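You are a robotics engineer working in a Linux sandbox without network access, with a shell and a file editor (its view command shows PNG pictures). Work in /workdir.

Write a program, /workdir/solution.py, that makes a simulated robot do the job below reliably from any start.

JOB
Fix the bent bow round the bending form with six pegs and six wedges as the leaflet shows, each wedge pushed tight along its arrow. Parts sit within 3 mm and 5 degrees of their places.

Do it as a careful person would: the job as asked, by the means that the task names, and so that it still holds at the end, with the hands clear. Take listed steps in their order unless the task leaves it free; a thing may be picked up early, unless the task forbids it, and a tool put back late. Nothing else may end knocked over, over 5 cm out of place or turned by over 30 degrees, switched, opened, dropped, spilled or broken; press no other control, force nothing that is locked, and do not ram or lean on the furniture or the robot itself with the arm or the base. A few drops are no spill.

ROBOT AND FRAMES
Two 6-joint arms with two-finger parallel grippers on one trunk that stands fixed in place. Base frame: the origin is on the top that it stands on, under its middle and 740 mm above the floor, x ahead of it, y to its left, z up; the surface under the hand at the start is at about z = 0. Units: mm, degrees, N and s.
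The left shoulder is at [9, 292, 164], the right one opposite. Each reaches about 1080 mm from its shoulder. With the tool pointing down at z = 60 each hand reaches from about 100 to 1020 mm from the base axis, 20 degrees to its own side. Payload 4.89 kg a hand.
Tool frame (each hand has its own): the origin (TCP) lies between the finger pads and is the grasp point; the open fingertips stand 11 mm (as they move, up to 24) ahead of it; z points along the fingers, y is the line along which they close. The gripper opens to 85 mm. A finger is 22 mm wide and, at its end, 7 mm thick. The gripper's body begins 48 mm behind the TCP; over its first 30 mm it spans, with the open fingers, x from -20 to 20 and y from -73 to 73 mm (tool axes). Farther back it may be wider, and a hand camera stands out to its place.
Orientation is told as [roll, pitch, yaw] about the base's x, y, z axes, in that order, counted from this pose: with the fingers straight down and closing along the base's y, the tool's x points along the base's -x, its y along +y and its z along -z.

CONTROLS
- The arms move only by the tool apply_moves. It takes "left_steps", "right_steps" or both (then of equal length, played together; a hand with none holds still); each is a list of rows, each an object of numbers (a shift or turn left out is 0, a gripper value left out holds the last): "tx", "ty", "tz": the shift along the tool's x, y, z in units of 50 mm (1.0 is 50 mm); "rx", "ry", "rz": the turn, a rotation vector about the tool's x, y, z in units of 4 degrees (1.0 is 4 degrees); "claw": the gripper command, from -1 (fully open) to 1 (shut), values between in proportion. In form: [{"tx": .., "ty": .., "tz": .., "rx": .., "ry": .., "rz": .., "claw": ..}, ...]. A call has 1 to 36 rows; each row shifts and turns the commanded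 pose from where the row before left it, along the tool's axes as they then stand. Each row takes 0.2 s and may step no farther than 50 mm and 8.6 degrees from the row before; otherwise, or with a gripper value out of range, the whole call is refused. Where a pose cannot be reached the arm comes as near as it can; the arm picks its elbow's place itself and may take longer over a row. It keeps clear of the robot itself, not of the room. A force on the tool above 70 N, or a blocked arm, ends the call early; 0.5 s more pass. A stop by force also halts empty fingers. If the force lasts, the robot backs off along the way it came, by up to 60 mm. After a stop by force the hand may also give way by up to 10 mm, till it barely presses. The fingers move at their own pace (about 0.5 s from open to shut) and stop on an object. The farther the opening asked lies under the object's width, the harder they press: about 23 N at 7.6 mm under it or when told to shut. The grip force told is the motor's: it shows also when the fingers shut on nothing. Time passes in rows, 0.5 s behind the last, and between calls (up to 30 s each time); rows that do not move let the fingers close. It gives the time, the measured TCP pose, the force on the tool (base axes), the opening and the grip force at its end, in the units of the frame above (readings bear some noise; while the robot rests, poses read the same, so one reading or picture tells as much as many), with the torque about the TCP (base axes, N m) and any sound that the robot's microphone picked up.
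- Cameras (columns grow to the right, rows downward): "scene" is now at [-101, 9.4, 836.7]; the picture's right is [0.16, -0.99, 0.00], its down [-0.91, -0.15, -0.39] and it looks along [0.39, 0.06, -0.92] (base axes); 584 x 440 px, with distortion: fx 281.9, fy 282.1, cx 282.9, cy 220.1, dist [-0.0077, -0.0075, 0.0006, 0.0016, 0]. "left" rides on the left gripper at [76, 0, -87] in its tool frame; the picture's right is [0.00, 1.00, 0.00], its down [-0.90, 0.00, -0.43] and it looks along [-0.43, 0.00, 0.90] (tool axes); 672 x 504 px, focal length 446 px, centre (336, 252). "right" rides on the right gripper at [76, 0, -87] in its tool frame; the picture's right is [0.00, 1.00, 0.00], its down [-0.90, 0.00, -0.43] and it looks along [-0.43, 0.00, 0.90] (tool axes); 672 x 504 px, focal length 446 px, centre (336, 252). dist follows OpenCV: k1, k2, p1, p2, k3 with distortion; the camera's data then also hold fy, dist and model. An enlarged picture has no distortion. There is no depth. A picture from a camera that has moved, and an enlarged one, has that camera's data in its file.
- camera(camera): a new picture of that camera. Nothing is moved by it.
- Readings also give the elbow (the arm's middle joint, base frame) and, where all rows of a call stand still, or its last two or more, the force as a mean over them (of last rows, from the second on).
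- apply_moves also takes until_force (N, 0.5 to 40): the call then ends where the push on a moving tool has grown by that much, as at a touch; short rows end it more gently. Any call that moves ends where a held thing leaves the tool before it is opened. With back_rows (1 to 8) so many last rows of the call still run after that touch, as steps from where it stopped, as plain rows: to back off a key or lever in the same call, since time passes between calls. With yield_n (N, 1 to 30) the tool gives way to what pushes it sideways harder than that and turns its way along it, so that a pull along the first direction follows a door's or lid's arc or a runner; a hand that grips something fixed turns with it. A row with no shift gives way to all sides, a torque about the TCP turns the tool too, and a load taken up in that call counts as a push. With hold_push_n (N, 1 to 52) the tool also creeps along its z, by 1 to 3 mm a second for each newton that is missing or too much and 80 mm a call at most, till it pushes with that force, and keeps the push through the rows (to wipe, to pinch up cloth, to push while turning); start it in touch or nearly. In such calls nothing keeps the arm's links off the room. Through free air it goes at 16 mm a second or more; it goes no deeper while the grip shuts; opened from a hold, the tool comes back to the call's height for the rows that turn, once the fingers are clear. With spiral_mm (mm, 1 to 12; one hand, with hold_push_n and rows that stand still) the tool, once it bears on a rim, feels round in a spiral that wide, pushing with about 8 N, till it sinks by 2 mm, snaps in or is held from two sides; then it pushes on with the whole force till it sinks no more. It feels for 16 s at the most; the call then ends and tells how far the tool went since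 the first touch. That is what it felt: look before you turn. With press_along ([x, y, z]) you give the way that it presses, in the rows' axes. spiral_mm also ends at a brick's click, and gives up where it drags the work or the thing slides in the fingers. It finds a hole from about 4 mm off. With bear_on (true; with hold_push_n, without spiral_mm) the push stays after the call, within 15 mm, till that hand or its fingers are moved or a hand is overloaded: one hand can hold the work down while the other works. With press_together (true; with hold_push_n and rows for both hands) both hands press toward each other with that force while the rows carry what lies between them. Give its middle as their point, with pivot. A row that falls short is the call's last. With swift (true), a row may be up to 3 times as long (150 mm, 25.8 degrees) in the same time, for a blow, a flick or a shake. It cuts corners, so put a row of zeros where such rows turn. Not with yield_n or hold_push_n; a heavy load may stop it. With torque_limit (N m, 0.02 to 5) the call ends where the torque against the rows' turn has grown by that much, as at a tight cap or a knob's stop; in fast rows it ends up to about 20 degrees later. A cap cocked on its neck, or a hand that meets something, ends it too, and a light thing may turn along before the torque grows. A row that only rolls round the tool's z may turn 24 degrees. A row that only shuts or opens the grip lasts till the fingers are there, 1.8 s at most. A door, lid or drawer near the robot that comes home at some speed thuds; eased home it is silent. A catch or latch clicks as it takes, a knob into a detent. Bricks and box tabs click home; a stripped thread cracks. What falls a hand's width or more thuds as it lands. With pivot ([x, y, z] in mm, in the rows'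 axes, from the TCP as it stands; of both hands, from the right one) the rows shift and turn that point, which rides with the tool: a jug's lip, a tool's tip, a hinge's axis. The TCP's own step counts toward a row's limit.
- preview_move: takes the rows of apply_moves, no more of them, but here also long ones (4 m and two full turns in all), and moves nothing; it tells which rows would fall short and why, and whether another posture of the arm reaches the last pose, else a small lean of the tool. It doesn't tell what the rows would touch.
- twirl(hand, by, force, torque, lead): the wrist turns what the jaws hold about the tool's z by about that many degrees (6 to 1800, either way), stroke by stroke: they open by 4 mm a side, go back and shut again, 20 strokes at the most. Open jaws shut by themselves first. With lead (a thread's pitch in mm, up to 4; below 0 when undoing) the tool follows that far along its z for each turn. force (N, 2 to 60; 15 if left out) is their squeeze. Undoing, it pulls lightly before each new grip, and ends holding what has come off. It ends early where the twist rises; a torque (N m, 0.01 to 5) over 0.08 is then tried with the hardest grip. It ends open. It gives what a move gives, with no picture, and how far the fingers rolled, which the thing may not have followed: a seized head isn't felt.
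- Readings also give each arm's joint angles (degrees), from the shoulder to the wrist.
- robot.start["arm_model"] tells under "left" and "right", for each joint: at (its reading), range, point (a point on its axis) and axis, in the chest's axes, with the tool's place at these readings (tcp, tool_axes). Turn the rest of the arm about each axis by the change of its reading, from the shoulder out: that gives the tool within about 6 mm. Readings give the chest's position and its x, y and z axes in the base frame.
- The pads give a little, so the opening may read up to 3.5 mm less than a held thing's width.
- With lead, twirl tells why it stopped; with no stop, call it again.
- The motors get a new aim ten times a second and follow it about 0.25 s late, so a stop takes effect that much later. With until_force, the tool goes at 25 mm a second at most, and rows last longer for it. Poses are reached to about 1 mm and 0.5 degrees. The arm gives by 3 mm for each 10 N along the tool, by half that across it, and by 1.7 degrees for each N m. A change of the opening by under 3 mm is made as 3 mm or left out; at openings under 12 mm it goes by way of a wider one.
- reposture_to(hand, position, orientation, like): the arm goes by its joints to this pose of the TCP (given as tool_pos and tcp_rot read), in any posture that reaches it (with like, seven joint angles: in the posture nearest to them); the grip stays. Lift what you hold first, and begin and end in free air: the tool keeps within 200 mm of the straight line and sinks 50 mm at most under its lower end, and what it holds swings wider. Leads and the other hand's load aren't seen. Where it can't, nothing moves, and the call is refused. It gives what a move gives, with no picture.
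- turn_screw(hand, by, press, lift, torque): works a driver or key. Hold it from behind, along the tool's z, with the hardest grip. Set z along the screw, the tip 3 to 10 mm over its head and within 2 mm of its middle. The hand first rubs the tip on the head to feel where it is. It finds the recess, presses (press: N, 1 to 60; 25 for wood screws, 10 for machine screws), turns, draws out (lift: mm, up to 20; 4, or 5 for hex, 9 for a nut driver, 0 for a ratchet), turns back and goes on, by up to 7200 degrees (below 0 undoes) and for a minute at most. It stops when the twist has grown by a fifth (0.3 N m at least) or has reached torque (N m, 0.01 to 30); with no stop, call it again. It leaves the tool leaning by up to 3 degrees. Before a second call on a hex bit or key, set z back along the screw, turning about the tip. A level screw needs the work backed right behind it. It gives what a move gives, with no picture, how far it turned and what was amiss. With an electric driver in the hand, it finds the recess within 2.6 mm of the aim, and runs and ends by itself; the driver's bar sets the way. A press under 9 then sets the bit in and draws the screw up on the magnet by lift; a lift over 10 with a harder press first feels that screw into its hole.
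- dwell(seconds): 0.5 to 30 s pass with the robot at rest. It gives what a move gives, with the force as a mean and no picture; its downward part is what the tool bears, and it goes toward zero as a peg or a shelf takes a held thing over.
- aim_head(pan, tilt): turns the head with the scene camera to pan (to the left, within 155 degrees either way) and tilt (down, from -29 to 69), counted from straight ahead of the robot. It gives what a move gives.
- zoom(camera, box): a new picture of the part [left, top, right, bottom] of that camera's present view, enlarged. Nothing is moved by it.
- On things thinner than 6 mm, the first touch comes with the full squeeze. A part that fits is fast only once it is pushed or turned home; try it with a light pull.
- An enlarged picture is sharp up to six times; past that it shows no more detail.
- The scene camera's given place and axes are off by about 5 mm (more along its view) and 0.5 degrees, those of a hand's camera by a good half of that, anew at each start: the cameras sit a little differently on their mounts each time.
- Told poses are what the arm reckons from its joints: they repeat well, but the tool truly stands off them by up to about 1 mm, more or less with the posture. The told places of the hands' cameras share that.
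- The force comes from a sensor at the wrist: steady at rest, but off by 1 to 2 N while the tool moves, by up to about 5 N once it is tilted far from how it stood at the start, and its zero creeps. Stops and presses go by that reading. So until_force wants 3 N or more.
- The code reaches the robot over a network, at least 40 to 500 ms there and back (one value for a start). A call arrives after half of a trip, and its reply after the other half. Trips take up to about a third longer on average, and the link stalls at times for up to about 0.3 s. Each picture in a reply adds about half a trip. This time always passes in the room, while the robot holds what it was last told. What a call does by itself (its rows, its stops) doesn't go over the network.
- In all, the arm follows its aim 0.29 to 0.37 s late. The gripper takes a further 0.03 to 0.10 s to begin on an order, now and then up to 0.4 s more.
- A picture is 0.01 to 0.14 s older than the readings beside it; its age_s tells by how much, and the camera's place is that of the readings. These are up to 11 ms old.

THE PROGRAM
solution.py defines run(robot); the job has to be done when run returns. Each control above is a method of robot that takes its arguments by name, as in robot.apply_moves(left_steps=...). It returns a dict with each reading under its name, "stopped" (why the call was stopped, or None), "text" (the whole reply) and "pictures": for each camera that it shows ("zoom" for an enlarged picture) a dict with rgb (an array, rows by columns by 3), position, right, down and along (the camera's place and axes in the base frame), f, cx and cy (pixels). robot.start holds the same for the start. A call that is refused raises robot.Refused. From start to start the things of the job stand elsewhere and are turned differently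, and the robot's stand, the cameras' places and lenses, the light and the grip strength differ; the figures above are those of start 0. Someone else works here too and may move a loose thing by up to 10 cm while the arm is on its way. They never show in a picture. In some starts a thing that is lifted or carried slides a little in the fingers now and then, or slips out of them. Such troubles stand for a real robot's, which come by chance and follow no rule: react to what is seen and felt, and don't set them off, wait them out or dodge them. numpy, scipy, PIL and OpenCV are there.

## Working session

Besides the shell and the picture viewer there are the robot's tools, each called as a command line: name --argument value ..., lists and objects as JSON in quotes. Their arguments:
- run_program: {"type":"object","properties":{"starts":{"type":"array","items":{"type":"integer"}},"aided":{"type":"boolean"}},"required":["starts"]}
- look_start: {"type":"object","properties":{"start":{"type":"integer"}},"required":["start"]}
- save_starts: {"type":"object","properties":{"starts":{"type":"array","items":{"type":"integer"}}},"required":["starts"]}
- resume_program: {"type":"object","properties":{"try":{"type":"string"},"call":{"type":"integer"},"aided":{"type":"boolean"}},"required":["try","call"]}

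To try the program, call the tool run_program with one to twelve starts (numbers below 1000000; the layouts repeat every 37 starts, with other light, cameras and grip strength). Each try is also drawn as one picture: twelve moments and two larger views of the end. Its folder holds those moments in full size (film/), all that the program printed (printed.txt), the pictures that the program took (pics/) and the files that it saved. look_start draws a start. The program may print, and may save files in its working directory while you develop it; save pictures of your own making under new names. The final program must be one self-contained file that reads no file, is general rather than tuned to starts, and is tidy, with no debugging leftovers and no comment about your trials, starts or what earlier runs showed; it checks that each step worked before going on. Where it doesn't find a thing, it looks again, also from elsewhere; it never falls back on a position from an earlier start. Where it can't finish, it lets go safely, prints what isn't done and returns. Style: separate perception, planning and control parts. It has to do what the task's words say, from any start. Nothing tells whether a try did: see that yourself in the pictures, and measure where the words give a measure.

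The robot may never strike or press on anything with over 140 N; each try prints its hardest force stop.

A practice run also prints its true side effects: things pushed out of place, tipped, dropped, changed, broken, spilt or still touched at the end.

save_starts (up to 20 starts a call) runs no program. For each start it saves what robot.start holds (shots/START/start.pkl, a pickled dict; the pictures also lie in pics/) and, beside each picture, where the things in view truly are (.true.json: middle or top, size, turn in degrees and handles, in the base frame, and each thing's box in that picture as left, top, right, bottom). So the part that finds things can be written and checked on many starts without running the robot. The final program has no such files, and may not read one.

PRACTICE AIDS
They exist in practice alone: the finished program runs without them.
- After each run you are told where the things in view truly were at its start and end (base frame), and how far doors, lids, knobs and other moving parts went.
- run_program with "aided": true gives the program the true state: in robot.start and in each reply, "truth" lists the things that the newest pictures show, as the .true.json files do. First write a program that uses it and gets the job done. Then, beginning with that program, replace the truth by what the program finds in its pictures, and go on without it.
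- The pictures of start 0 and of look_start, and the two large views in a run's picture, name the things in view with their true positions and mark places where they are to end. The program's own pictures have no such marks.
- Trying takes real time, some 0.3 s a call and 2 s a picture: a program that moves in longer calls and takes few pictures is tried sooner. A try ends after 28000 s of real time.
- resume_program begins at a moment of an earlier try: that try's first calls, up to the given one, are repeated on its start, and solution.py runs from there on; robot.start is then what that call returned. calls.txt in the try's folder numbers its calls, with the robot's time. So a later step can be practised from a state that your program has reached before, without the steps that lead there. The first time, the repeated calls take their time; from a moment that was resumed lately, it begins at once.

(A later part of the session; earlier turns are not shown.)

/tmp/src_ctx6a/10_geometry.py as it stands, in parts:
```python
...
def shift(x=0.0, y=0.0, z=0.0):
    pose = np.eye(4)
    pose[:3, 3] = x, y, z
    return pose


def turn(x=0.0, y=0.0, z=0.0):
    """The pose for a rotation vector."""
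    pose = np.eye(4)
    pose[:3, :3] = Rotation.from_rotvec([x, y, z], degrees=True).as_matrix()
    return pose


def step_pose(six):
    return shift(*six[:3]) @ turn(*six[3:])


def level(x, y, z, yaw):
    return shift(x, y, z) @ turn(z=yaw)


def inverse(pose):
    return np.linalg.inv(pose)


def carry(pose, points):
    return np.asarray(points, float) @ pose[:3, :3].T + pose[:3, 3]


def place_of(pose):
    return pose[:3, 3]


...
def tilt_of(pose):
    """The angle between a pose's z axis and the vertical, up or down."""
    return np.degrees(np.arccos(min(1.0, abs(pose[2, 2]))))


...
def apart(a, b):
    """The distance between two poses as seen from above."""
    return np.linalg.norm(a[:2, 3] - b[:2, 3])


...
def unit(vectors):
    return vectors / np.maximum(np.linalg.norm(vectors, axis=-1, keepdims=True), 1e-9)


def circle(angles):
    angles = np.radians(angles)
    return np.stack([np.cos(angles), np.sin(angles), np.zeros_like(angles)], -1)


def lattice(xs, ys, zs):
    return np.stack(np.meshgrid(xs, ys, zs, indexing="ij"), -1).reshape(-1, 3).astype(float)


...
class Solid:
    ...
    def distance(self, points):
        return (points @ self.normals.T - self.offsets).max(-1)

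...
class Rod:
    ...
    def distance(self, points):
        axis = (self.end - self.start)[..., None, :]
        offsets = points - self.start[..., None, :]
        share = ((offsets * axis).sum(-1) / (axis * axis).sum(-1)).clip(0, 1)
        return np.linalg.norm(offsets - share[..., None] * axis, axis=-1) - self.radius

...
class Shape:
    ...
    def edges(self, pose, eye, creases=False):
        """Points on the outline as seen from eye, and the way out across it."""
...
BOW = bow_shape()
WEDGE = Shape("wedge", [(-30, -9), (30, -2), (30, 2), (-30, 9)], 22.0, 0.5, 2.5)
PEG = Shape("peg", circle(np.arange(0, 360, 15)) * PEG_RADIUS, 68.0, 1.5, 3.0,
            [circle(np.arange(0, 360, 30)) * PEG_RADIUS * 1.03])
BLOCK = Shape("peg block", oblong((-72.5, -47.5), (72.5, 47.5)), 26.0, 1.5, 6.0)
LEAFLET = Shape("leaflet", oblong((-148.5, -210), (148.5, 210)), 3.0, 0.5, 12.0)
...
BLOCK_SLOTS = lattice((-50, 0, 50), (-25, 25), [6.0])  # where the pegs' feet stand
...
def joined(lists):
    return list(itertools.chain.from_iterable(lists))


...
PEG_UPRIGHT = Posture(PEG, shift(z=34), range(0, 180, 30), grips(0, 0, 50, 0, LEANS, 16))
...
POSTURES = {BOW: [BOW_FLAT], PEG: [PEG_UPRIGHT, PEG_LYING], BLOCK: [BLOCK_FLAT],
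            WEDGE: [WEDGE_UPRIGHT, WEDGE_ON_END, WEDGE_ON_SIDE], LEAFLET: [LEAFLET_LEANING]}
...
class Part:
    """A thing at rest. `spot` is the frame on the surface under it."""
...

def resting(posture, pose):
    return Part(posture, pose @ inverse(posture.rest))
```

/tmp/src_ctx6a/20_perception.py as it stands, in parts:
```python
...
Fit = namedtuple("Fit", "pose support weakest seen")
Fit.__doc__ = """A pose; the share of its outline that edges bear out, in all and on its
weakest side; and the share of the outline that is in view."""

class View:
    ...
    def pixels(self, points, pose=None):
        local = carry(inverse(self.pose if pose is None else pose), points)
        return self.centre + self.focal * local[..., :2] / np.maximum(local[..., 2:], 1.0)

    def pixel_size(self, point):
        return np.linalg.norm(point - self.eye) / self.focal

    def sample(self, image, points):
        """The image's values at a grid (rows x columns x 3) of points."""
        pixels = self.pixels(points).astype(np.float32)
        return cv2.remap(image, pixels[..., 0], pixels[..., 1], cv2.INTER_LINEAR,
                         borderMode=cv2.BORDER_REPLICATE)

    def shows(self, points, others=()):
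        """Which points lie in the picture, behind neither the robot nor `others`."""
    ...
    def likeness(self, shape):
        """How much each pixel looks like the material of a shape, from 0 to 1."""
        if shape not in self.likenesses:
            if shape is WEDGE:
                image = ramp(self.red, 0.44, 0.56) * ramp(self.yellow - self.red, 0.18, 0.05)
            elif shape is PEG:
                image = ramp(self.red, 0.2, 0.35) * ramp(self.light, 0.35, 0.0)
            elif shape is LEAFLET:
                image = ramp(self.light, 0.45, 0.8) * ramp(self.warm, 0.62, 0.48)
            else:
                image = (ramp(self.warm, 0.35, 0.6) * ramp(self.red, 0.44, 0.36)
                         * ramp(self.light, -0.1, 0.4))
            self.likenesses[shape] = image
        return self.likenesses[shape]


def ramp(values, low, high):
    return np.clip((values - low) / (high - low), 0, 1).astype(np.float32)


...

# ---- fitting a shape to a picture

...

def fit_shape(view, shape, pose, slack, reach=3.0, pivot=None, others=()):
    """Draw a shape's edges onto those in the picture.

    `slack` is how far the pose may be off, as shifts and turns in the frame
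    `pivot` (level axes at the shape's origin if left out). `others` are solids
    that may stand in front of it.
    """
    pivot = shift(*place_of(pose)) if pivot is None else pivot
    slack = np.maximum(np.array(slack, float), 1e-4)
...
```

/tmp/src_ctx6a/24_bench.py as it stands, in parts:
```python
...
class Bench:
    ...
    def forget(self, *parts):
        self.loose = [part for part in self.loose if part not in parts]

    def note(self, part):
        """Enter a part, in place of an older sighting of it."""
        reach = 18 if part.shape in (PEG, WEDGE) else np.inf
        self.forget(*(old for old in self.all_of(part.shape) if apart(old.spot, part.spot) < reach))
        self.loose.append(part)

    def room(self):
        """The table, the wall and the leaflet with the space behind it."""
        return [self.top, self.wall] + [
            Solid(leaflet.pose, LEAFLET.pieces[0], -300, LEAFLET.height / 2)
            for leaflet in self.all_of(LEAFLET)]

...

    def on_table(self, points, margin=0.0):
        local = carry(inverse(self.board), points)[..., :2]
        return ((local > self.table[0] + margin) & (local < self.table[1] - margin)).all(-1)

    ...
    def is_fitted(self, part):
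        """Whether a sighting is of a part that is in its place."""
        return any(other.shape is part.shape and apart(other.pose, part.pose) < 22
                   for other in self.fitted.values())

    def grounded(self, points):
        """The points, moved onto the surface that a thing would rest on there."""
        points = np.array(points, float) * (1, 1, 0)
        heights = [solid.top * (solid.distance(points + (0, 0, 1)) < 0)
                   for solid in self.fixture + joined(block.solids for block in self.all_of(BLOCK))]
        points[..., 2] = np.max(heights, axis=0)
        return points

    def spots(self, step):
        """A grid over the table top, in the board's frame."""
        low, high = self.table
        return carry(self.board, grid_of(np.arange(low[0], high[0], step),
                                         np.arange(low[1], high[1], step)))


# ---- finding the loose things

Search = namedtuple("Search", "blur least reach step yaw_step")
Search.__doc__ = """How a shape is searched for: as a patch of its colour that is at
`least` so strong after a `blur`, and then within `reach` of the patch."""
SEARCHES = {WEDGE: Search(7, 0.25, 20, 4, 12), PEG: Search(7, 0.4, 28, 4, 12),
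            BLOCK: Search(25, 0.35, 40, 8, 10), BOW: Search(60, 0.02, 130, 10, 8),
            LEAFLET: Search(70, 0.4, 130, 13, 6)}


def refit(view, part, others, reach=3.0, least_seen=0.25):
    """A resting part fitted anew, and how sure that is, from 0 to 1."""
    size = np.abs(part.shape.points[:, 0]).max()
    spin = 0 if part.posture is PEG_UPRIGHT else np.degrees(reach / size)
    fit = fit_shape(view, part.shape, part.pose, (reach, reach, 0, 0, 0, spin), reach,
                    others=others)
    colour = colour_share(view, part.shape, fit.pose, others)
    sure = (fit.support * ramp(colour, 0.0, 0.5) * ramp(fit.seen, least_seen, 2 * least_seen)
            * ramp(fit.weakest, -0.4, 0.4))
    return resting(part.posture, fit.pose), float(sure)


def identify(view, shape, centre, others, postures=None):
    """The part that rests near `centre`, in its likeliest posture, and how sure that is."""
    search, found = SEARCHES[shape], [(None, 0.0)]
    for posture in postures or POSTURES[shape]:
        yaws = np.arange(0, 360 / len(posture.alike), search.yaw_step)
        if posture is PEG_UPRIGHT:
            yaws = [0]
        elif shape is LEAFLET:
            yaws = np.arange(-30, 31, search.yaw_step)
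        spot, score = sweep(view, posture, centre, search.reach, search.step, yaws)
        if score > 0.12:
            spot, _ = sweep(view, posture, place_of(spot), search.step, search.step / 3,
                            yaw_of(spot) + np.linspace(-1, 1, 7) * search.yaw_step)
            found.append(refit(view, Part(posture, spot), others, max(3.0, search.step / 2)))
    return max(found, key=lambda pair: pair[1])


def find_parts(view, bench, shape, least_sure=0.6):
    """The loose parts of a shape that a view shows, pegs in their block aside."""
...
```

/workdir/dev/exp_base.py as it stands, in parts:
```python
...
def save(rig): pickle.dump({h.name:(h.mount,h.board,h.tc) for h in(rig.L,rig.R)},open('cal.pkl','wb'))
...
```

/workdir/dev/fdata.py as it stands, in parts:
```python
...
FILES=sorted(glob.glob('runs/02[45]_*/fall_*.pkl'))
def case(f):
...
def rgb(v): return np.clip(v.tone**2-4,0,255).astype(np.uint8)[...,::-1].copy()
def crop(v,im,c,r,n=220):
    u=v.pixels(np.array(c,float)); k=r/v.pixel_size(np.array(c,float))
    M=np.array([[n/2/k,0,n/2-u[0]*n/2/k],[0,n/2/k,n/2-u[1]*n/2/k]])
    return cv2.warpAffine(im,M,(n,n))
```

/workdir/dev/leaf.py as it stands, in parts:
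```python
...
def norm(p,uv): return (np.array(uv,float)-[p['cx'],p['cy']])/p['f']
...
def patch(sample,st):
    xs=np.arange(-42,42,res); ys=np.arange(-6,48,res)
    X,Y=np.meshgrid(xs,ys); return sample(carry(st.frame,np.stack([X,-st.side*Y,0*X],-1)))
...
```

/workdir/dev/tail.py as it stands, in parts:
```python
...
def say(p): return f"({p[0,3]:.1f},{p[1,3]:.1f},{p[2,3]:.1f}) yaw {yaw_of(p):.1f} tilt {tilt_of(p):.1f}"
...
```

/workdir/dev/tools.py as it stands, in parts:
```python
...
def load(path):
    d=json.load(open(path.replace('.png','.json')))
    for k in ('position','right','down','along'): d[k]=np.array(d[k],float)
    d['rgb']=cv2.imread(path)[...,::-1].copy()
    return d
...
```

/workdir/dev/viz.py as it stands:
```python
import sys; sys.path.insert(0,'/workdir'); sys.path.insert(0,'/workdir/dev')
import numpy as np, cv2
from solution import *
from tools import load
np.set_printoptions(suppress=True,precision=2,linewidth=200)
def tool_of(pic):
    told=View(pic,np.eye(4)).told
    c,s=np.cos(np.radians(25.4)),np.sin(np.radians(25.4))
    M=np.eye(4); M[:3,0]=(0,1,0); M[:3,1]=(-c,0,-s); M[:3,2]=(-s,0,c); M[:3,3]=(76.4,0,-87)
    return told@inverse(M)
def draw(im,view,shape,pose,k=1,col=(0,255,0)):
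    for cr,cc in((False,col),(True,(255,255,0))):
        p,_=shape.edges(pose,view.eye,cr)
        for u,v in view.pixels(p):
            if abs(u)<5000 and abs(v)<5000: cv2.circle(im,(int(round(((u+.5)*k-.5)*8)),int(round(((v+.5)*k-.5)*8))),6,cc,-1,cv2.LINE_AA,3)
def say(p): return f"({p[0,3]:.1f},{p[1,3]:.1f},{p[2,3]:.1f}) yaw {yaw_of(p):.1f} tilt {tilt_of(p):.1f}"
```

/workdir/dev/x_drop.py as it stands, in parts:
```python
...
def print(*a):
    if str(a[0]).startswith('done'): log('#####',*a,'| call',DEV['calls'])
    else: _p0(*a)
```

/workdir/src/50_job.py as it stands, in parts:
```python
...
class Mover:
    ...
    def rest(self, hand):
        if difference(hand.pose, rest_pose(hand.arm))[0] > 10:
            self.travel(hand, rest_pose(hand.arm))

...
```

View /tmp/m.png

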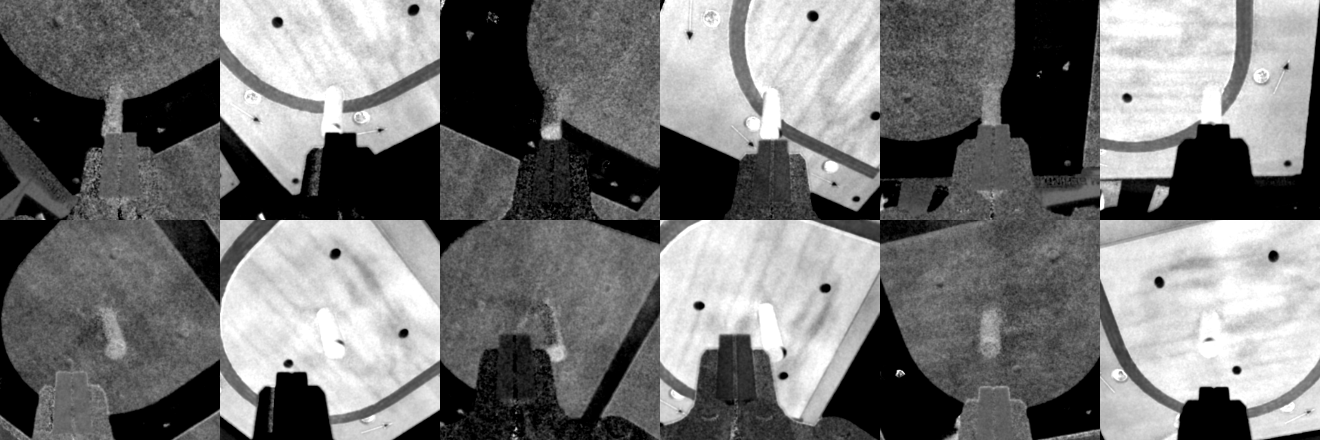

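```bash
cd /workdir && python3 - <<'E'
p='src/20_perception.py'; s=open(p).read()
s=s.replace('''                image = ramp(self.red, 0.2, 0.35) * ramp(self.light, 0.35, 0.0)
''','''                ruddy = cv2.GaussianBlur(2 * self.red - self.yellow, (0, 0), 1.0)
                image = (ramp(self.red, 0.2, 0.35) * ramp(self.light, 0.35, 0.0)
                         * (1 + ramp(ruddy, 0.43, 0.49)) / 2)  # the form is walnut too, but duller
''')
a=s.index("# ---- fitting a shape to a picture")
s=s[:a]+'''# ---- fitting a shape to pictures

def sweep(views, shape, poses, shifts, step):
    """Of the poses with the shifts, the one that best covers the shape's colour, and a score."""
    scores = np.zeros((len(poses), len(shifts)))
    for view in views:
        pixel = view.pixel_size(place_of(poses[0]))
        grain = max(step / 2, pixel)
        image = cv2.GaussianBlur(view.likeness(shape), (0, 0), 0.6 * grain / pixel)
        for row, pose in zip(scores, poses):
            points, across = shape.edges(pose, view.eye)
            every = slice(None, None, max(1, len(points) // 50))
            points, across = shifts[:, None] + points[every], across[every] * (1.5 + grain)
            row += (view.sample(image, points - across)
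                    - view.sample(image, points + across)).mean(1) / len(views)
    i, j = np.unravel_index(scores.argmax(), scores.shape)
    return shift(*shifts[j]) @ poses[i], scores[i, j]


def edge_profiles(view, points, across, reach):
    """Offsets across an outline, with the strength and exact offset of edges there."""
    step = view.pixel_size(points.mean(0)) / 2
    offsets = np.arange(-np.ceil(reach / step) - 5, np.ceil(reach / step) + 6) * step
    tone = view.sample(view.tone, points[:, None] + across[:, None] * offsets[:, None])
    slope = np.linalg.norm(ndimage.gaussian_filter1d(tone, 1.8, axis=1, order=1), axis=2) * 2
    before, here, after = slope[:, :-2], slope[:, 1:-1], slope[:, 2:]
    peaks = (here >= before) & (here > after)
    nudge = peaks * (after - before) / np.maximum(4 * here - 2 * (before + after), 1e-6)
    return offsets[1:-1] + nudge * step, peaks * here ** 2 / (here ** 2 + 0.35 ** 2)


class Trace:
    """A shape's edges in one view, and the picture's edges within some `width` of them.

    A move is a small shift and turn of the shape in the frame `pivot`.
    """

    def __init__(self, view, shape, pose, pivot, width, others):
        outline, creases = shape.edges(pose, view.eye), shape.edges(pose, view.eye, True)
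        points, across = map(np.vstack, zip(outline, creases))
        outer, shown = np.arange(len(points)) < len(outline[0]), view.shows(points, others)
        points, across, self.outer = points[shown], across[shown], outer[shown]
        self.seen = shown[outer].mean() if self.outer.sum() >= 12 else 0.0
        if self.seen:
            self.finest = max(0.4, 0.9 * view.pixel_size(points.mean(0)))
            self.width = max(width, self.finest)
            self.offsets, self.strength = edge_profiles(view, points, across, 2.5 * self.width)
            local, direction = carry(inverse(pivot), points), across @ pivot[:3, :3]
            self.slopes = np.c_[direction, np.radians(np.cross(local, direction))]
            self.facing = unit(view.pixels(points + across) - view.pixels(points))

    def nearness(self, move, blur):
        misses = (self.offsets - (self.slopes @ move)[:, None]) / blur
        return self.strength * np.exp(-0.5 * misses ** 2)

    def equations(self, move, narrowing):
        """The normal equations for a better move."""
        blur = self.width * max(0.5, self.finest / self.width) ** narrowing
        pull = self.nearness(move, blur)
        total = pull.sum(1) + 1e-9
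        weight = np.where(self.outer, 1.0, 0.2) * total / (total + 0.25) / (4 * blur ** 2)
        return (self.slopes.T @ (self.slopes * weight[:, None]),
                self.slopes.T @ (weight * (pull * self.offsets).sum(1) / total))

    def support(self, move):
        """How well the outline is borne out: in all, and on its weakest side."""
        borne = self.nearness(move, 1.5 * self.finest).max(1)[self.outer]
        sides = circle(np.arange(0, 360, 45))[:, :2] @ self.facing[self.outer].T > 0.7
        return borne.mean(), min((borne[side].mean() for side in sides if side.sum() >= 4),
                                 default=0.0)


def fit_shape(views, shape, pose, slack, reach=3.0, pivot=None, others=()):
    """Draw a shape's edges onto those in the pictures.

    `slack` is how far the pose may be off, as shifts and turns in the frame
    `pivot` (level axes at the shape's origin if left out). `others` are solids
    that may stand in front of it.
    """
    pivot = shift(*place_of(pose)) if pivot is None else pivot
    firmness = np.maximum(np.array(slack, float), 1e-4) ** -2
    start, change = inverse(pivot) @ pose, np.zeros(6)
    for width in (reach, reach / 2, reach / 4, 0.0):
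        traces = [Trace(view, shape, pose, pivot, width, others) for view in views]
        traces = [trace for trace in traces if trace.seen]
        if not traces:
            return Fit(pose, 0.0, 0.0, 0.0)
        move = np.zeros(6)
        for narrowing in np.linspace(0, 1, 8):
            normal, pull = map(sum, zip(*(trace.equations(move, narrowing) for trace in traces)))
            move = np.linalg.solve(normal + np.diag(firmness), pull - change * firmness)
        change = change + move
        pose = pivot @ step_pose(change) @ start
    seen = [trace.seen for trace in traces]
    return Fit(pose, *np.average([trace.support(move) for trace in traces], 0, seen), sum(seen))


def colour_share(views, shape, pose, others=()):
    """How well the inside of a shape's outline shows its material."""
    shares = []
    for view in views:
        points, across = shape.edges(pose, view.eye)
        inside = view.sample(view.likeness(shape), (points - across * 2.5)[None])[0]
        shares.extend(inside[view.shows(points, others)])
    return float(np.mean(shares)) if shares else 0.0

'''
s=s.replace('''weakest side; and the share of the outline that is in view."""''','''weakest side; and the share of the outline that is in view, summed over the views."""''')
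open(p,'w').write(s)

p='src/26_close.py'; s=open(p).read()
s=s.replace("fit_shape(view, ","fit_shape([view], ")
open(p,'w').write(s)

p='src/24_bench.py'; s=open(p).read()
a=s.index("# ---- finding the loose things")
s=s[:a]+'''# ---- finding the loose things

Search = namedtuple("Search", "blur least reach step yaw_step heights")
Search.__doc__ = """How a shape is searched for: as a patch of its colour that stands out by at
`least` so much after a `blur`, and then within `reach` of the patch. One that leans on
something is sought at these `heights` over the ground."""
SEARCHES = {WEDGE: Search(7, 0.15, 20, 4, 12, (0, 12)), PEG: Search(7, 0.12, 28, 4, 12, (0, 12)),
            BOW: Search(60, 0.02, 130, 10, 8, (15, 35, 55)), BLOCK: Search(25, 0.3, 40, 8, 10, ()),
            LEAFLET: Search(70, 0.3, 130, 13, 6, ())}


def sureness(views, shape, fit, others, least_seen=0.25):
    """How sure a fit is, from 0 to 1."""
    return float(fit.support * ramp(colour_share(views, shape, fit.pose, others), 0.0, 0.5)
                 * ramp(fit.seen, least_seen, 2 * least_seen) * ramp(fit.weakest, -0.4, 0.4))


def refit(views, part, others, reach=3.0, least_seen=0.25):
    """A resting part fitted anew, and how sure that is."""
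    size = np.abs(part.shape.points[:, 0]).max()
    spin = 0 if part.posture is PEG_UPRIGHT else np.degrees(reach / size)
    fit = fit_shape(views, part.shape, part.pose, (reach, reach, 0, 0, 0, spin), reach,
                    others=others)
    return resting(part.posture, fit.pose), sureness(views, part.shape, fit, others, least_seen)


def level_poses(views, shape, centre, heights):
    """For each posture that has any likeness, its likeliest pose round `centre`."""
    search = SEARCHES[shape]
    for posture in POSTURES[shape]:
        yaws = np.arange(0, 360 / len(posture.alike), search.yaw_step)
        if posture is PEG_UPRIGHT:
            yaws = [0]
        elif shape is LEAFLET:
            yaws = np.arange(-30, 31, search.yaw_step)
        offsets = np.arange(-search.reach, search.reach + 1, search.step)
        pose, score = sweep(views, shape, [level(*centre, yaw) @ posture.rest for yaw in yaws],
                            lattice(offsets, offsets, heights), search.step)
        if score > 0.1:
            yield posture, pose


def narrow_down(views, shape, pose, step, free):
    """A likelier pose within a step. Unless it is `free`, it stays level at its height."""
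    pivot = shift(*carry(pose, shape.centre))
    angle = np.degrees(step / np.linalg.norm(shape.points - shape.centre, axis=1).max())
    tilts, spins = ([(-angle, 0, angle)] * 2 if free else ([0], np.linspace(-2, 2, 7) * angle))
    poses = [pivot @ turn(*each) @ inverse(pivot) @ pose for each in lattice(tilts, tilts, spins)]
    offsets = np.linspace(-step, step, 5)
    return sweep(views, shape, poses, lattice(offsets, offsets, offsets if free else [0]),
                 step / 2)[0]


def identify(views, shape, centre, others):
    """The part that rests flat near `centre`, and how sure that is."""
    step, found = SEARCHES[shape].step, [(None, 0.0)]
    for posture, pose in level_poses(views, shape, centre, [0]):
        pose = narrow_down(views, shape, pose, step, free=False)
        found.append(refit(views, resting(posture, pose), others, max(3.0, step / 2)))
    return max(found, key=lambda pair: pair[1])


def identify_leaning(views, shape, centre, others):
    """The part that leans on something near `centre`, and how sure that is."""
    found = [(None, 0.0)]
    for _, pose in level_poses(views, shape, centre, SEARCHES[shape].heights):
        for step in (12, 12, 8, 8, 5, 3):
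            pose = narrow_down(views, shape, pose, step, free=True)
        fit = fit_shape(views, shape, pose, [3] * 6, others=others)
        points = carry(fit.pose, shape.sparse)
        if min([points[:, 2].min()] + [other.distance(points).min() for other in others]) > -3:
            found.append((leaning(shape, fit.pose), sureness(views, shape, fit, others, 0.6)))
    return max(found, key=lambda pair: pair[1])


def patches(views, bench, shape, others):
    """The places where the views show something of a shape's colour, the plainest first."""
    search, step = SEARCHES[shape], 4.0
    ground = bench.grounded(bench.spots(step)) if shape in (PEG, WEDGE) else bench.spots(step)
    middles = ground + (0, 0, POSTURES[shape][-1].rest[2, 3])
    shown = np.array([view.shows(middles, others) for view in views])
    cover = (shown * [view.sample(view.likeness(shape), middles) for view in views]).sum(0)
    cover = cover / np.maximum(shown.sum(0), 1)
    if shape is not LEAFLET:
        for solid in bench.room()[2:]:
            cover *= solid.distance(middles) > 5
    cover = (ndimage.gaussian_filter(cover, search.blur / step)
             - ndimage.gaussian_filter(cover, 4 * search.blur / step, mode="constant"))
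    peaks = (cover > search.least) & (
        cover == ndimage.maximum_filter(cover, round(2 * search.reach / step)))
    return ground[peaks][np.argsort(-cover[peaks])]


def find_parts(views, bench, shape, least_sure=0.6):
    """The loose parts of a shape that the views show, pegs in their block aside."""
    others = bench.backdrop(shape)
    sightings = []
    for centre in patches(views, bench, shape, others)[:12]:
        part, sure = identify(views, shape, centre, others)
        if sure < 0.75 and len(views) > 1 and SEARCHES[shape].heights:
            other, rival = identify_leaning(views, shape, centre, others)
            if rival > sure + 0.12:
                part, sure = other, rival
        sightings.append((part, sure))
    found = []
    for part, sure in sorted(sightings, key=lambda pair: -pair[1]):
        if (sure > least_sure and bench.on_table(part.centre) and not bench.is_fitted(part)
                and all(apart(part.pose, other.pose) > 15 for other in found)):
            found.append(part)
    return found if shape in (PEG, WEDGE) else found[:1]


def in_block(part):
    return part.posture is PEG_UPRIGHT and abs(part.spot[2, 3] - BLOCK_SLOTS[0, 2]) < 1


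def pegs_in(views, block):
    """The pegs that stand in the block, or may do so out of sight."""
    pegs = [Part(PEG_UPRIGHT, block.spot @ shift(*slot)) for slot in BLOCK_SLOTS]
    return [peg for peg in pegs if share_shown(views, peg) < 0.7
            or refit(views, peg, block.solids, 2.0)[1] > 0.4]


def share_shown(views, part, others=()):
    """How much of a part lies in the best of the views."""
    return max(view.shows(carry(part.pose, part.shape.sparse), others).mean() for view in views)


'''
s=s.replace('''    def on_table(self, points''','''    def backdrop(self, shape):
        """What may hide a loose part of a shape, and is known to be none."""
        known = [part for part in self.loose if part.shape not in (shape, LEAFLET)
                 and not in_block(part)] + list(self.fitted.values())
        if shape is not BLOCK:
            known += filter(in_block, self.loose)
        return (self.fixture + joined(part.solids for part in known)
                + ([] if shape is LEAFLET else self.room()[2:]))

    def on_table(self, points''')
open(p,'w').write(s)

p='src/10_geometry.py'; s=open(p).read()
s=s.replace('''def resting(posture, pose):
    return Part(posture, pose @ inverse(posture.rest))
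''','''def resting(posture, pose):
    return Part(posture, pose @ inverse(posture.rest))


def leaning(shape, pose):
    """A part at any pose, in the posture that this is nearest to."""
    alike = [pose @ turn(z=roll) @ turn(x=flip) for flip in (0, 180)
             for roll in (range(0, 360, 3) if shape is PEG else [0])]
    return resting(*max(itertools.product(POSTURES[shape], alike),
                        key=lambda pair: pair[1][2, :3] @ pair[0].rest[2, :3]))
''')
open(p,'w').write(s)
E
./build.sh
cat > dev/t_fall.py <<'E'
from fdata import *
import sys,time,multiprocessing
def pn(p): return [k for k,v in vars(viz).items() if v is p][0]
def one(i):
    f=FILES[i]; shape,t,views,bench,tr=case(f); t0=time.time()
    if shape is PEG:
        for b in find_parts(views,bench,BLOCK):
            bench.note(b); bench.forget(*filter(in_block,bench.loose)); bench.loose+=pegs_in(views,b)
    found=find_parts(views,bench,shape)+[p for p in bench.loose if in_block(p) and shape is PEG and share_shown(views,p)>0.7]
    err=lambda p,q: np.linalg.norm(carry(p.pose,(9.5,0,0) if shape is BOW else (0,0,0))-q['centre'])
    hit=min(found,key=lambda p:err(p,t),default=None); ok=hit is not None and err(hit,t)<6
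    ghosts=[(pn(p.posture),say(p.spot),round(min(err(p,q) for q in tr))) for p in found if min(err(p,q) for q in tr)>6]
    odd=ok and (tilt_of(hit.spot)>0.5 or t['tilt'] not in (0,90,180) or err(hit,t)>3.5)
    ims=[]
    if not ok or ghosts or odd:
        for v in views:
            im=rgb(v)
            for p in found: draw(im,v,shape,p.pose)
            ims.append(im)
        cv2.imwrite(f'/tmp/f{i}.png',np.hstack(ims))
    return (f"{i} {shape.name} {t['centre']} {t['tilt']} "+(f"{pn(hit.posture)} err {err(hit,t):.1f} tilt {tilt_of(hit.spot):.0f}" if ok else 'MISSED')+f" {ghosts} {time.time()-t0:.0f}s" if not ok or ghosts or odd else None),time.time()-t0
if __name__=='__main__':
    cv2.setNumThreads(1)
    with multiprocessing.Pool(2) as P:
        R=[]
        for line,dt in P.imap(one,list(map(int,sys.argv[1:])) or range(len(FILES))):
            R.append(dt)
            if line: print(line,flush=True)
    print(len(R),'mean time',np.mean(R).round(1),'max',np.max(R).round(1))
E
export OMP_NUM_THREADS=1 OPENBLAS_NUM_THREADS=1; time python3 dev/t_fall.py
```

```text
2 peg [429.0, -260.0, 40.0] 0 PEG_UPRIGHT err 0.9 tilt 0 [('PEG_LYING', '(261.9,-123.6,0.0) yaw -0.0 tilt 0.0', 216)] 15s
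3 peg [444.0, -307.0, 40.0] 0 PEG_UPRIGHT err 0.3 tilt 0 [('PEG_LYING', '(485.8,-123.7,-0.0) yaw 0.8 tilt 0.0', 83)] 17s
4 peg [318.0, -95.0, 38.0] 90 PEG_LYING err 1.2 tilt 0 [('PEG_LYING', '(484.1,-197.2,26.0) yaw -2.5 tilt 0.0', 24)] 15s
9 peg [507.0, -262.0, 23.0] 119 PEG_LYING err 1.6 tilt 28 [('PEG_UPRIGHT', '(417.1,-167.5,-0.0) yaw -4.4 tilt 0.0', 7), ('PEG_LYING', '(484.2,-124.3,-0.0) yaw 0.7 tilt 0.0', 59)] 14s
11 peg [294.0, -88.0, 39.0] 0 MISSED [('PEG_LYING', '(439.5,-233.7,26.0) yaw 149.7 tilt 0.0', 27)] 12s
12 peg [467.0, -222.0, 40.0] 0 PEG_UPRIGHT err 1.5 tilt 0 [('PEG_LYING', '(280.2,-71.4,30.0) yaw 125.7 tilt 0.0', 22)] 10s
13 peg [476.0, -4.0, 39.0] 0 MISSED [] 11s
17 wedge [322.0, -83.0, 49.0] 90 WEDGE_ON_SIDE err 1.5 tilt 27 [] 8s
19 peg [376.0, -151.0, 8.0] 90 PEG_LYING err 0.8 tilt 0 [('PEG_LYING', '(596.9,-270.3,-0.0) yaw 17.1 tilt 0.0', 138)] 15s
24 peg [382.0, 193.0, 38.0] 90 MISSED [] 12s
25 peg [487.0, -26.0, 38.0] 90 MISSED [('PEG_LYING', '(373.2,-224.3,-0.0) yaw 28.0 tilt 0.0', 169)] 11s
32 peg [483.0, -80.0, 64.0] 0 PEG_UPRIGHT err 0.4 tilt 0 [('PEG_LYING', '(281.2,-225.7,-0.0) yaw 152.0 tilt 0.0', 192)] 12s
33 peg [465.0, -272.0, 40.0] 0 PEG_UPRIGHT err 0.5 tilt 0 [('PEG_LYING', '(484.2,-123.1,-0.0) yaw -0.0 tilt 0.0', 71), ('PEG_LYING', '(404.2,-122.8,-0.0) yaw -0.4 tilt 0.0', 106), ('PEG_LYING', '(315.5,-122.6,-0.0) yaw -0.2 tilt 0.0', 182), ('PEG_LYING', '(477.6,-52.8,30.0) yaw 102.4 tilt 0.0', 38)] 15s
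35 peg [511.0, -290.0, 40.0] 0 PEG_UPRIGHT err 1.1 tilt 0 [('PEG_LYING', '(484.9,-123.1,-0.0) yaw 0.3 tilt 0.0', 71)] 8s
36 peg [529.0, -243.0, 40.0] 0 PEG_UPRIGHT err 0.9 tilt 0 [('PEG_LYING', '(488.9,-53.6,30.0) yaw 78.7 tilt 0.0', 38), ('PEG_LYING', '(485.2,-122.8,-0.0) yaw 0.5 tilt 0.0', 71), ('PEG_LYING', '(357.1,-354.0,0.0) yaw 98.4 tilt 0.0', 139)] 11s
40 wedge [390.0, -104.0, 41.0] 0 WEDGE_UPRIGHT err 0.4 tilt 0 [('WEDGE_UPRIGHT', '(312.4,189.5,30.0) yaw -7.2 tilt 0.0', 16)] 10s
42 peg [297.0, -221.0, 8.0] 90 PEG_LYING err 1.4 tilt 0 [('PEG_LYING', '(245.8,-435.9,0.0) yaw 116.4 tilt 0.0', 202)] 11s
43 peg [379.0, -201.0, 34.0] 0 PEG_UPRIGHT err 1.7 tilt 0 [('PEG_UPRIGHT', '(435.0,-381.8,26.0) yaw -13.2 tilt 0.0', 20)] 12s
45 wedge [529.0, 45.0, 19.0] 146 WEDGE_UPRIGHT err 1.8 tilt 33 [('WEDGE_UPRIGHT', '(340.2,-225.8,0.0) yaw 43.9 tilt 0.0', 99)] 5s
48 peg [408.0, -353.0, 40.0] 0 PEG_UPRIGHT err 0.9 tilt 0 [('PEG_LYING', '(482.9,-173.9,-0.0) yaw 0.5 tilt 0.0', 97), ('PEG_LYING', '(231.9,-178.8,0.0) yaw 101.3 tilt 0.0', 212)] 13s
51 peg [466.0, -87.0, 64.0] 0 MISSED [] 12s
57 peg [478.0, -167.0, 38.0] 90 MISSED [('PEG_UPRIGHT', '(383.2,-337.1,26.0) yaw 13.2 tilt 0.0', 20)] 11s
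58 peg [425.0, -281.0, 40.0] 0 PEG_UPRIGHT err 1.2 tilt 0 [('PEG_LYING', '(154.8,-243.0,0.0) yaw 39.0 tilt 0.0', 250)] 14s
59 peg [495.0, -160.0, 38.0] 90 MISSED [] 13s
60 peg [476.0, -106.0, 38.0] 90 MISSED [('PEG_UPRIGHT', '(424.2,-279.9,26.0) yaw 13.2 tilt 0.0', 20)] 11s
62 peg [343.0, -69.0, 88.0] 0 MISSED [] 13s
68 bow [362.0, 269.0, 29.0] 10 BOW_FLAT err 1.1 tilt 10 [] 3s
70 bow [392.0, 77.0, 53.0] 7 BOW_FLAT err 1.1 tilt 7 [] 3s
71 bow [345.0, 214.0, 35.0] 14 BOW_FLAT err 1.2 tilt 14 [] 6s
73 bow [289.0, 70.0, 33.0] 13 BOW_FLAT err 2.1 tilt 13 [] 6s
74 mean time 9.1 max 20.2
real	5m40.855s
user	11m9.878s
sys	0m1.169s
```

```bash
cd /workdir && cat > /tmp/a.py <<'E'
import sys; sys.path.insert(0,'dev')
from fdata import *
rows=[]
for i in map(int,sys.argv[1:]):
    shape,t,views,bench,tr=case(FILES[i]); c=np.array(t['centre'])
    if shape is PEG:
        for b in find_parts(views,bench,BLOCK):
            bench.note(b); bench.forget(*filter(in_block,bench.loose)); bench.loose+=pegs_in(views,b)
    oth=bench.backdrop(shape); P=patches(views,bench,shape,oth); k=np.linalg.norm((P-c)[:,:2],axis=1).argmin()
    a,s=identify(views,shape,P[k],oth); b,s2=identify_leaning(views,shape,P[k],oth)
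    print(i,c,t['tilt'],'patch',k,len(P),P[k].round(),a and say(a.pose),round(s,2),b and say(b.pose),round(s2,2))
    ims=[]
    for v in views:
        im=rgb(v)
        if a: draw(im,v,shape,a.pose)
        ims+=[crop(v,im,c,60,200),crop(v,np.dstack([(v.likeness(shape)*255).astype(np.uint8)]*3),c,60,200)]
    rows.append(np.hstack(ims))
cv2.imwrite('/tmp/m.png',np.vstack(rows))
E
python3 /tmp/a.py 24 25 51 57 59 60 62
```

```text
24 [382. 193.  38.] 90 patch 0 9 [377. 213.  30.] (381.5,193.1,38.0) yaw 117.1 tilt 90.0 0.56 (381.3,193.0,38.4) yaw -18.5 tilt 88.6 0.53
25 [487. -26.  38.] 90 patch 1 21 [497. -43.  30.] (487.0,-26.3,38.0) yaw -40.7 tilt 90.0 0.55 (487.0,-26.4,38.4) yaw -86.7 tilt 88.0 0.55
51 [466. -87.  64.] 0 patch 0 12 [505. -76.  30.] (494.2,-71.2,38.0) yaw -33.2 tilt 90.0 0.71 None 0.0
57 [ 478. -167.   38.] 90 patch 0 11 [ 486. -181.   30.] (479.9,-167.1,38.0) yaw -89.2 tilt 90.0 0.44 (479.7,-167.1,37.6) yaw -71.7 tilt 88.1 0.46
59 [ 495. -160.   38.] 90 patch 0 12 [ 506. -177.   30.] (497.8,-160.1,38.0) yaw -84.8 tilt 90.0 0.42 (498.0,-159.9,38.3) yaw -70.9 tilt 85.6 0.43
60 [ 476. -106.   38.] 90 patch 2 12 [486. -89.  30.] (476.2,-106.1,38.0) yaw -153.8 tilt 90.0 0.58 (476.0,-106.1,39.7) yaw -96.5 tilt 87.9 0.62
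62 [343. -69.  88.] 0 patch 2 14 [342. -69.  54.] (343.6,-69.3,88.0) yaw -4.4 tilt 0.0 0.37 (343.4,-69.5,88.9) yaw 0.0 tilt 0.3 0.39
```

View /tmp/m.png

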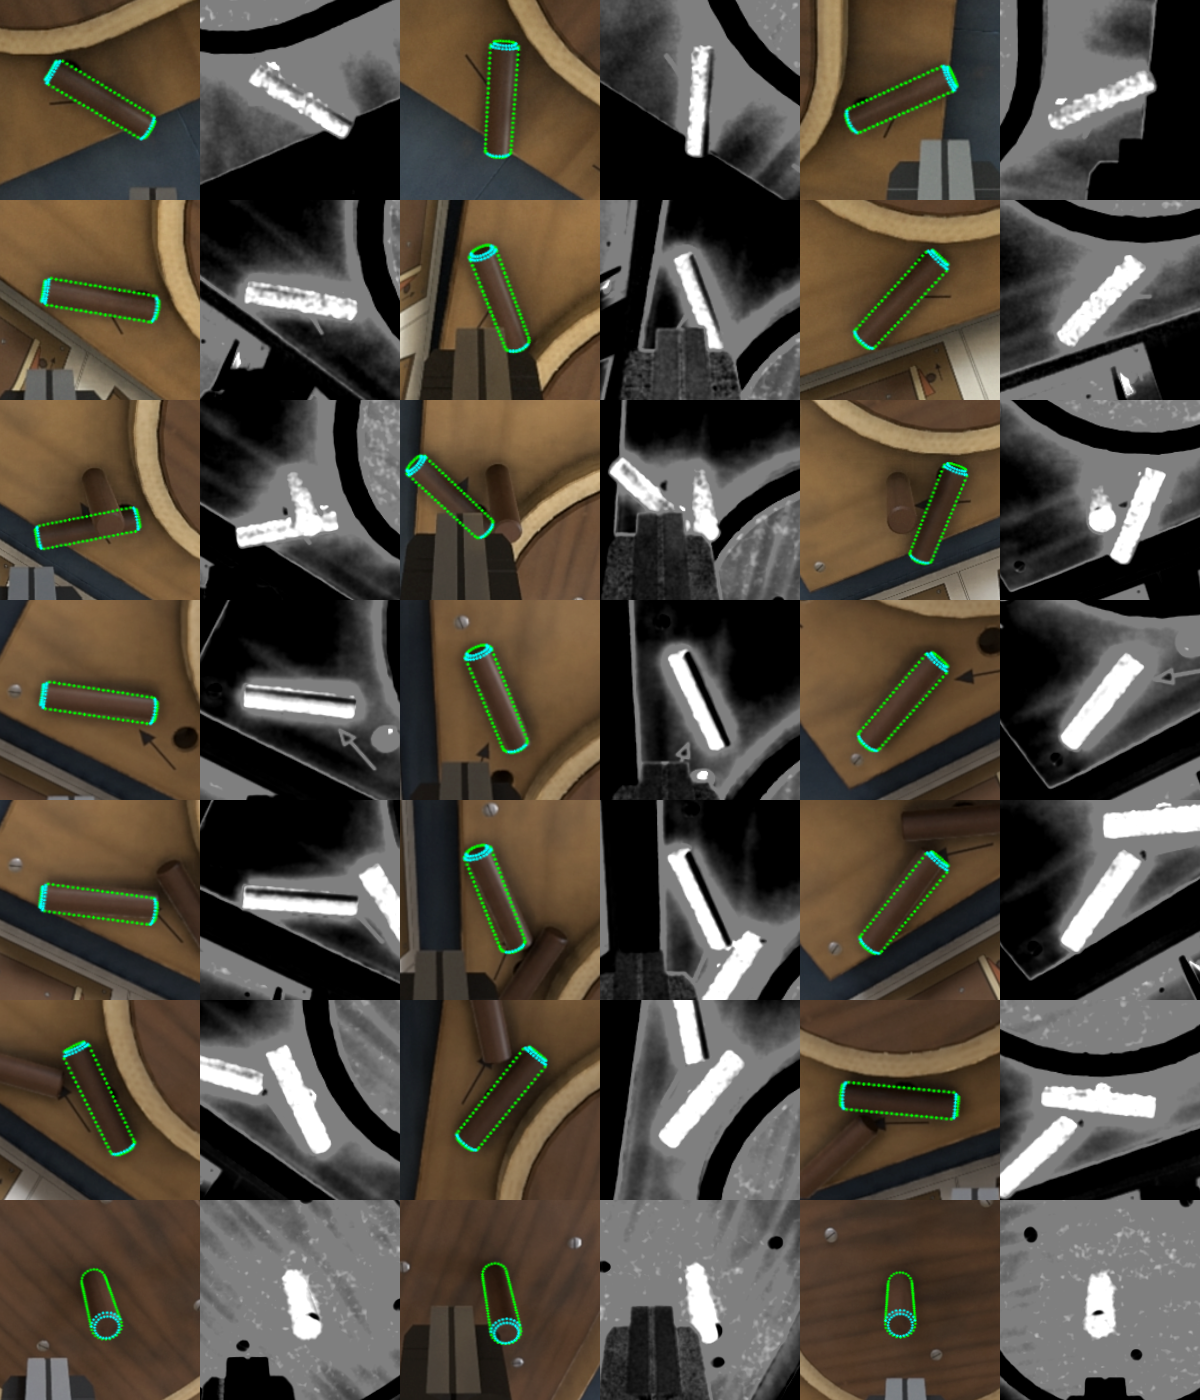

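```bash
cd /workdir && cat > /tmp/feat.py <<'E'
import sys; sys.path.insert(0,'dev')
from fdata import *
import multiprocessing,pickle
def one(i):
    shape,t,views,bench,tr=case(FILES[i]); out=[]
    if shape is not PEG: return out
    for b in find_parts(views,bench,BLOCK):
        bench.note(b); bench.forget(*filter(in_block,bench.loose)); bench.loose+=pegs_in(views,b)
    oth=bench.backdrop(shape)
    for k,c in enumerate(patches(views,bench,shape,oth)[:12]):
        for posture,pose in level_poses(views,shape,c,[0]):
            s0=sweep(views,shape,[pose],np.zeros((1,3)),4)[1]
            pose=narrow_down(views,shape,pose,4,False)
            part,sure=refit(views,resting(posture,pose),oth)
            fit=fit_shape(views,shape,part.pose,[0]*6,0.5,others=oth)
            ins=[];outs=[]
            for v in views:
                p,a=shape.edges(part.pose,v.eye); sh=v.shows(p,oth)
                ins+=list(v.sample(v.likeness(shape),(p-a*3)[None])[0][sh]); outs+=list(v.sample(v.likeness(shape),(p+a*3)[None])[0][sh])
            pen=min(o.distance(carry(part.pose,shape.sparse)).min() for o in oth)
            err=min(np.linalg.norm(part.centre-q['centre']) for q in tr)
            out.append((i,k,err,s0,sure,fit.support,fit.weakest,fit.seen,np.mean(ins) if ins else 0,np.mean(outs) if outs else 0,pen,posture is PEG_UPRIGHT,*part.centre))
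    return out
cv2.setNumThreads(1)
with multiprocessing.Pool(2) as P: R=np.array(sum(P.map(one,range(len(FILES))),[]))
np.save('/tmp/feat.npy',R)
E
export OMP_NUM_THREADS=1 OPENBLAS_NUM_THREADS=1; python3 /tmp/feat.py; python3 - <<'E'
import numpy as np
np.set_printoptions(suppress=True,precision=2,linewidth=200)
R=np.load('/tmp/feat.npy'); print(len(R))
T=R[R[:,2]<4]; G=R[(R[:,2]>=6)&(R[:,10]>-3)]
print('i k err s0 sure sup weak seen in out pen up xyz'); print(len(T),len(G))
print(T[np.argsort(T[:,4])][:16]); print(); print(G[np.argsort(-G[:,4]*(G[:,8]-G[:,9]))][:24])
E
```

```text
667
i k err s0 sure sup weak seen in out pen up xyz
47 267
[[  62.      2.      0.72    0.44    0.37    0.46    0.24    2.75    0.98    0.52    0.      1.    343.63  -69.33   88.  ]
 [  59.      0.      2.8     0.37    0.42    0.49    0.3     2.99    0.7     0.39    0.      0.    497.8  -160.13   38.  ]
 [  57.      0.      1.86    0.35    0.44    0.51    0.31    3.      0.73    0.43   -0.      0.    479.86 -167.12   38.  ]
 [  61.      2.      1.63    0.24    0.46    0.47    0.38    1.13    0.68    0.41   -0.      0.    495.52 -161.55   38.  ]
 [  25.      1.      0.33    0.36    0.55    0.6     0.33    2.65    0.82    0.46    0.      0.    487.05  -26.32   38.  ]
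 [  25.      0.      0.33    0.36    0.55    0.6     0.33    2.65    0.82    0.46    0.      0.    487.05  -26.32   38.  ]
 [  58.      0.      1.62    0.37    0.56    0.62    0.32    1.      0.93    0.38   -0.      0.    479.28 -167.99   38.  ]
 [  24.      0.      0.54    0.33    0.56    0.58    0.38    3.      0.72    0.39    0.      0.    381.47  193.08   38.  ]
 [  60.      2.      0.22    0.41    0.58    0.58    0.47    3.      0.98    0.5     0.      0.    476.2  -106.1    38.  ]
 [  60.      0.      1.1     0.45    0.59    0.59    0.52    3.      0.88    0.42    0.      0.    495.55 -160.96   38.  ]
 [   4.      0.      1.21    0.4     0.62    0.62    0.52    2.63    0.94    0.47   -0.      0.    317.59  -93.87   38.  ]
 [   4.      1.      1.21    0.4     0.62    0.62    0.52    2.63    0.94    0.47   -0.      0.    317.59  -93.87   38.  ]
 [  62.      1.      0.43    0.3     0.64    0.64    0.52    2.      0.94    0.47    0.      0.    476.25 -106.35   38.  ]
 [  62.      0.      1.49    0.45    0.64    0.64    0.43    1.77    0.91    0.38    0.      0.    495.65 -161.35   38.  ]
 [  59.      1.      0.38    0.43    0.65    0.65    0.54    2.63    0.93    0.48    0.      0.    476.37 -105.92   38.  ]
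 [  50.      0.      0.85    0.46    0.69    0.69    0.61    3.      0.98    0.37   -0.      0.    494.17  -71.18   38.  ]]

[[  36.      0.     37.54    0.23    0.81    0.81    0.74    1.      0.89    0.21   -0.      0.    488.92  -53.58   38.  ]
 [  60.      1.     20.05    0.11    0.67    0.87    0.77    0.44    0.72    0.      0.      1.    424.25 -279.86   60.  ]
 [  36.      0.     19.5     0.14    0.45    0.66    0.09    0.79    0.79    0.25   -0.      1.    487.77  -61.09   64.  ]
 [  12.      1.     25.47    0.25    0.6     0.66    0.35    1.25    0.65    0.29    0.      1.    295.44  -92.65   64.  ]
 [  33.     11.     20.01    0.52    0.41    0.57    0.21    2.57    0.53    0.     -1.87    1.    483.4  -224.67   60.  ]
 [   4.      2.     36.93    0.18    0.55    0.58    0.43    1.15    0.48    0.12    0.      0.    416.31  141.75   62.  ]
 [  59.     11.     20.05    0.15    0.49    0.64    0.21    1.      0.53    0.13   -2.66    1.    432.42 -329.66   60.  ]
 [  43.      4.     25.02    0.2     0.55    0.55    0.4     0.75    0.62    0.27   -2.63    1.    475.76  -53.88   64.  ]
 [  33.      0.     38.      0.19    0.61    0.61    0.51    1.76    0.67    0.39   -0.      0.    477.65  -52.81   38.  ]
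 [  33.      1.     38.01    0.19    0.61    0.61    0.51    1.76    0.67    0.39   -0.      0.    477.62  -52.81   38.  ]
 [  13.      8.     27.38    0.16    0.33    0.55    0.13    0.91    0.48    0.02    0.      1.    463.62 -203.61   60.  ]
 [  53.      0.     20.16    0.51    0.29    0.5     0.11    2.54    0.49    0.01   -2.88    1.    457.16 -365.24   60.  ]
 [  34.      8.    188.68    0.13    0.46    0.65    0.49    0.72    0.35    0.07   -0.      1.    294.5   -88.29   64.  ]
 [  12.     11.     87.31    0.19    0.36    0.55    0.15    0.69    0.57    0.22    0.      0.    370.21  -52.16   62.  ]
 [  43.      3.     26.08    0.4     0.29    0.46    0.11    3.      0.55    0.12   21.27    1.    298.79 -221.9    34.  ]
 [  43.      2.     34.8     0.47    0.25    0.38    0.13    3.      0.69    0.21   16.91    0.    366.92 -223.16    8.  ]
 [  61.      8.    132.09    0.1     0.36    0.52    0.29    0.81    0.4     0.09   -0.      1.    294.35 -189.44   64.  ]
 [  50.      6.     26.53    0.17    0.34    0.52    0.41    1.47    0.37    0.04   -0.      1.    423.69 -237.89   60.  ]
 [   3.     10.     20.04    0.48    0.26    0.5     0.11    2.71    0.43    0.02   -2.03    1.    428.8  -258.76   60.  ]
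 [  20.      8.    107.74    0.19    0.28    0.44    0.35    0.62    0.37    0.      0.      1.    276.7  -302.16   34.  ]
 [  53.      1.     12.77    0.24    0.26    0.49    0.04    1.5     0.86    0.48   -0.24    0.    485.36  -62.63   38.  ]
 [  13.      0.     35.05    0.27    0.29    0.42    0.18    2.      0.52    0.18   31.18    1.    529.96 -201.93   34.  ]
 [  11.      0.     25.03    0.29    0.38    0.54    0.17    3.      0.6     0.34   -0.      1.    295.19  -88.13   64.  ]
 [  34.      0.     37.59    0.2     0.56    0.57    0.44    1.53    0.58    0.4    -0.      0.    496.83  -56.63   38.  ]]
```

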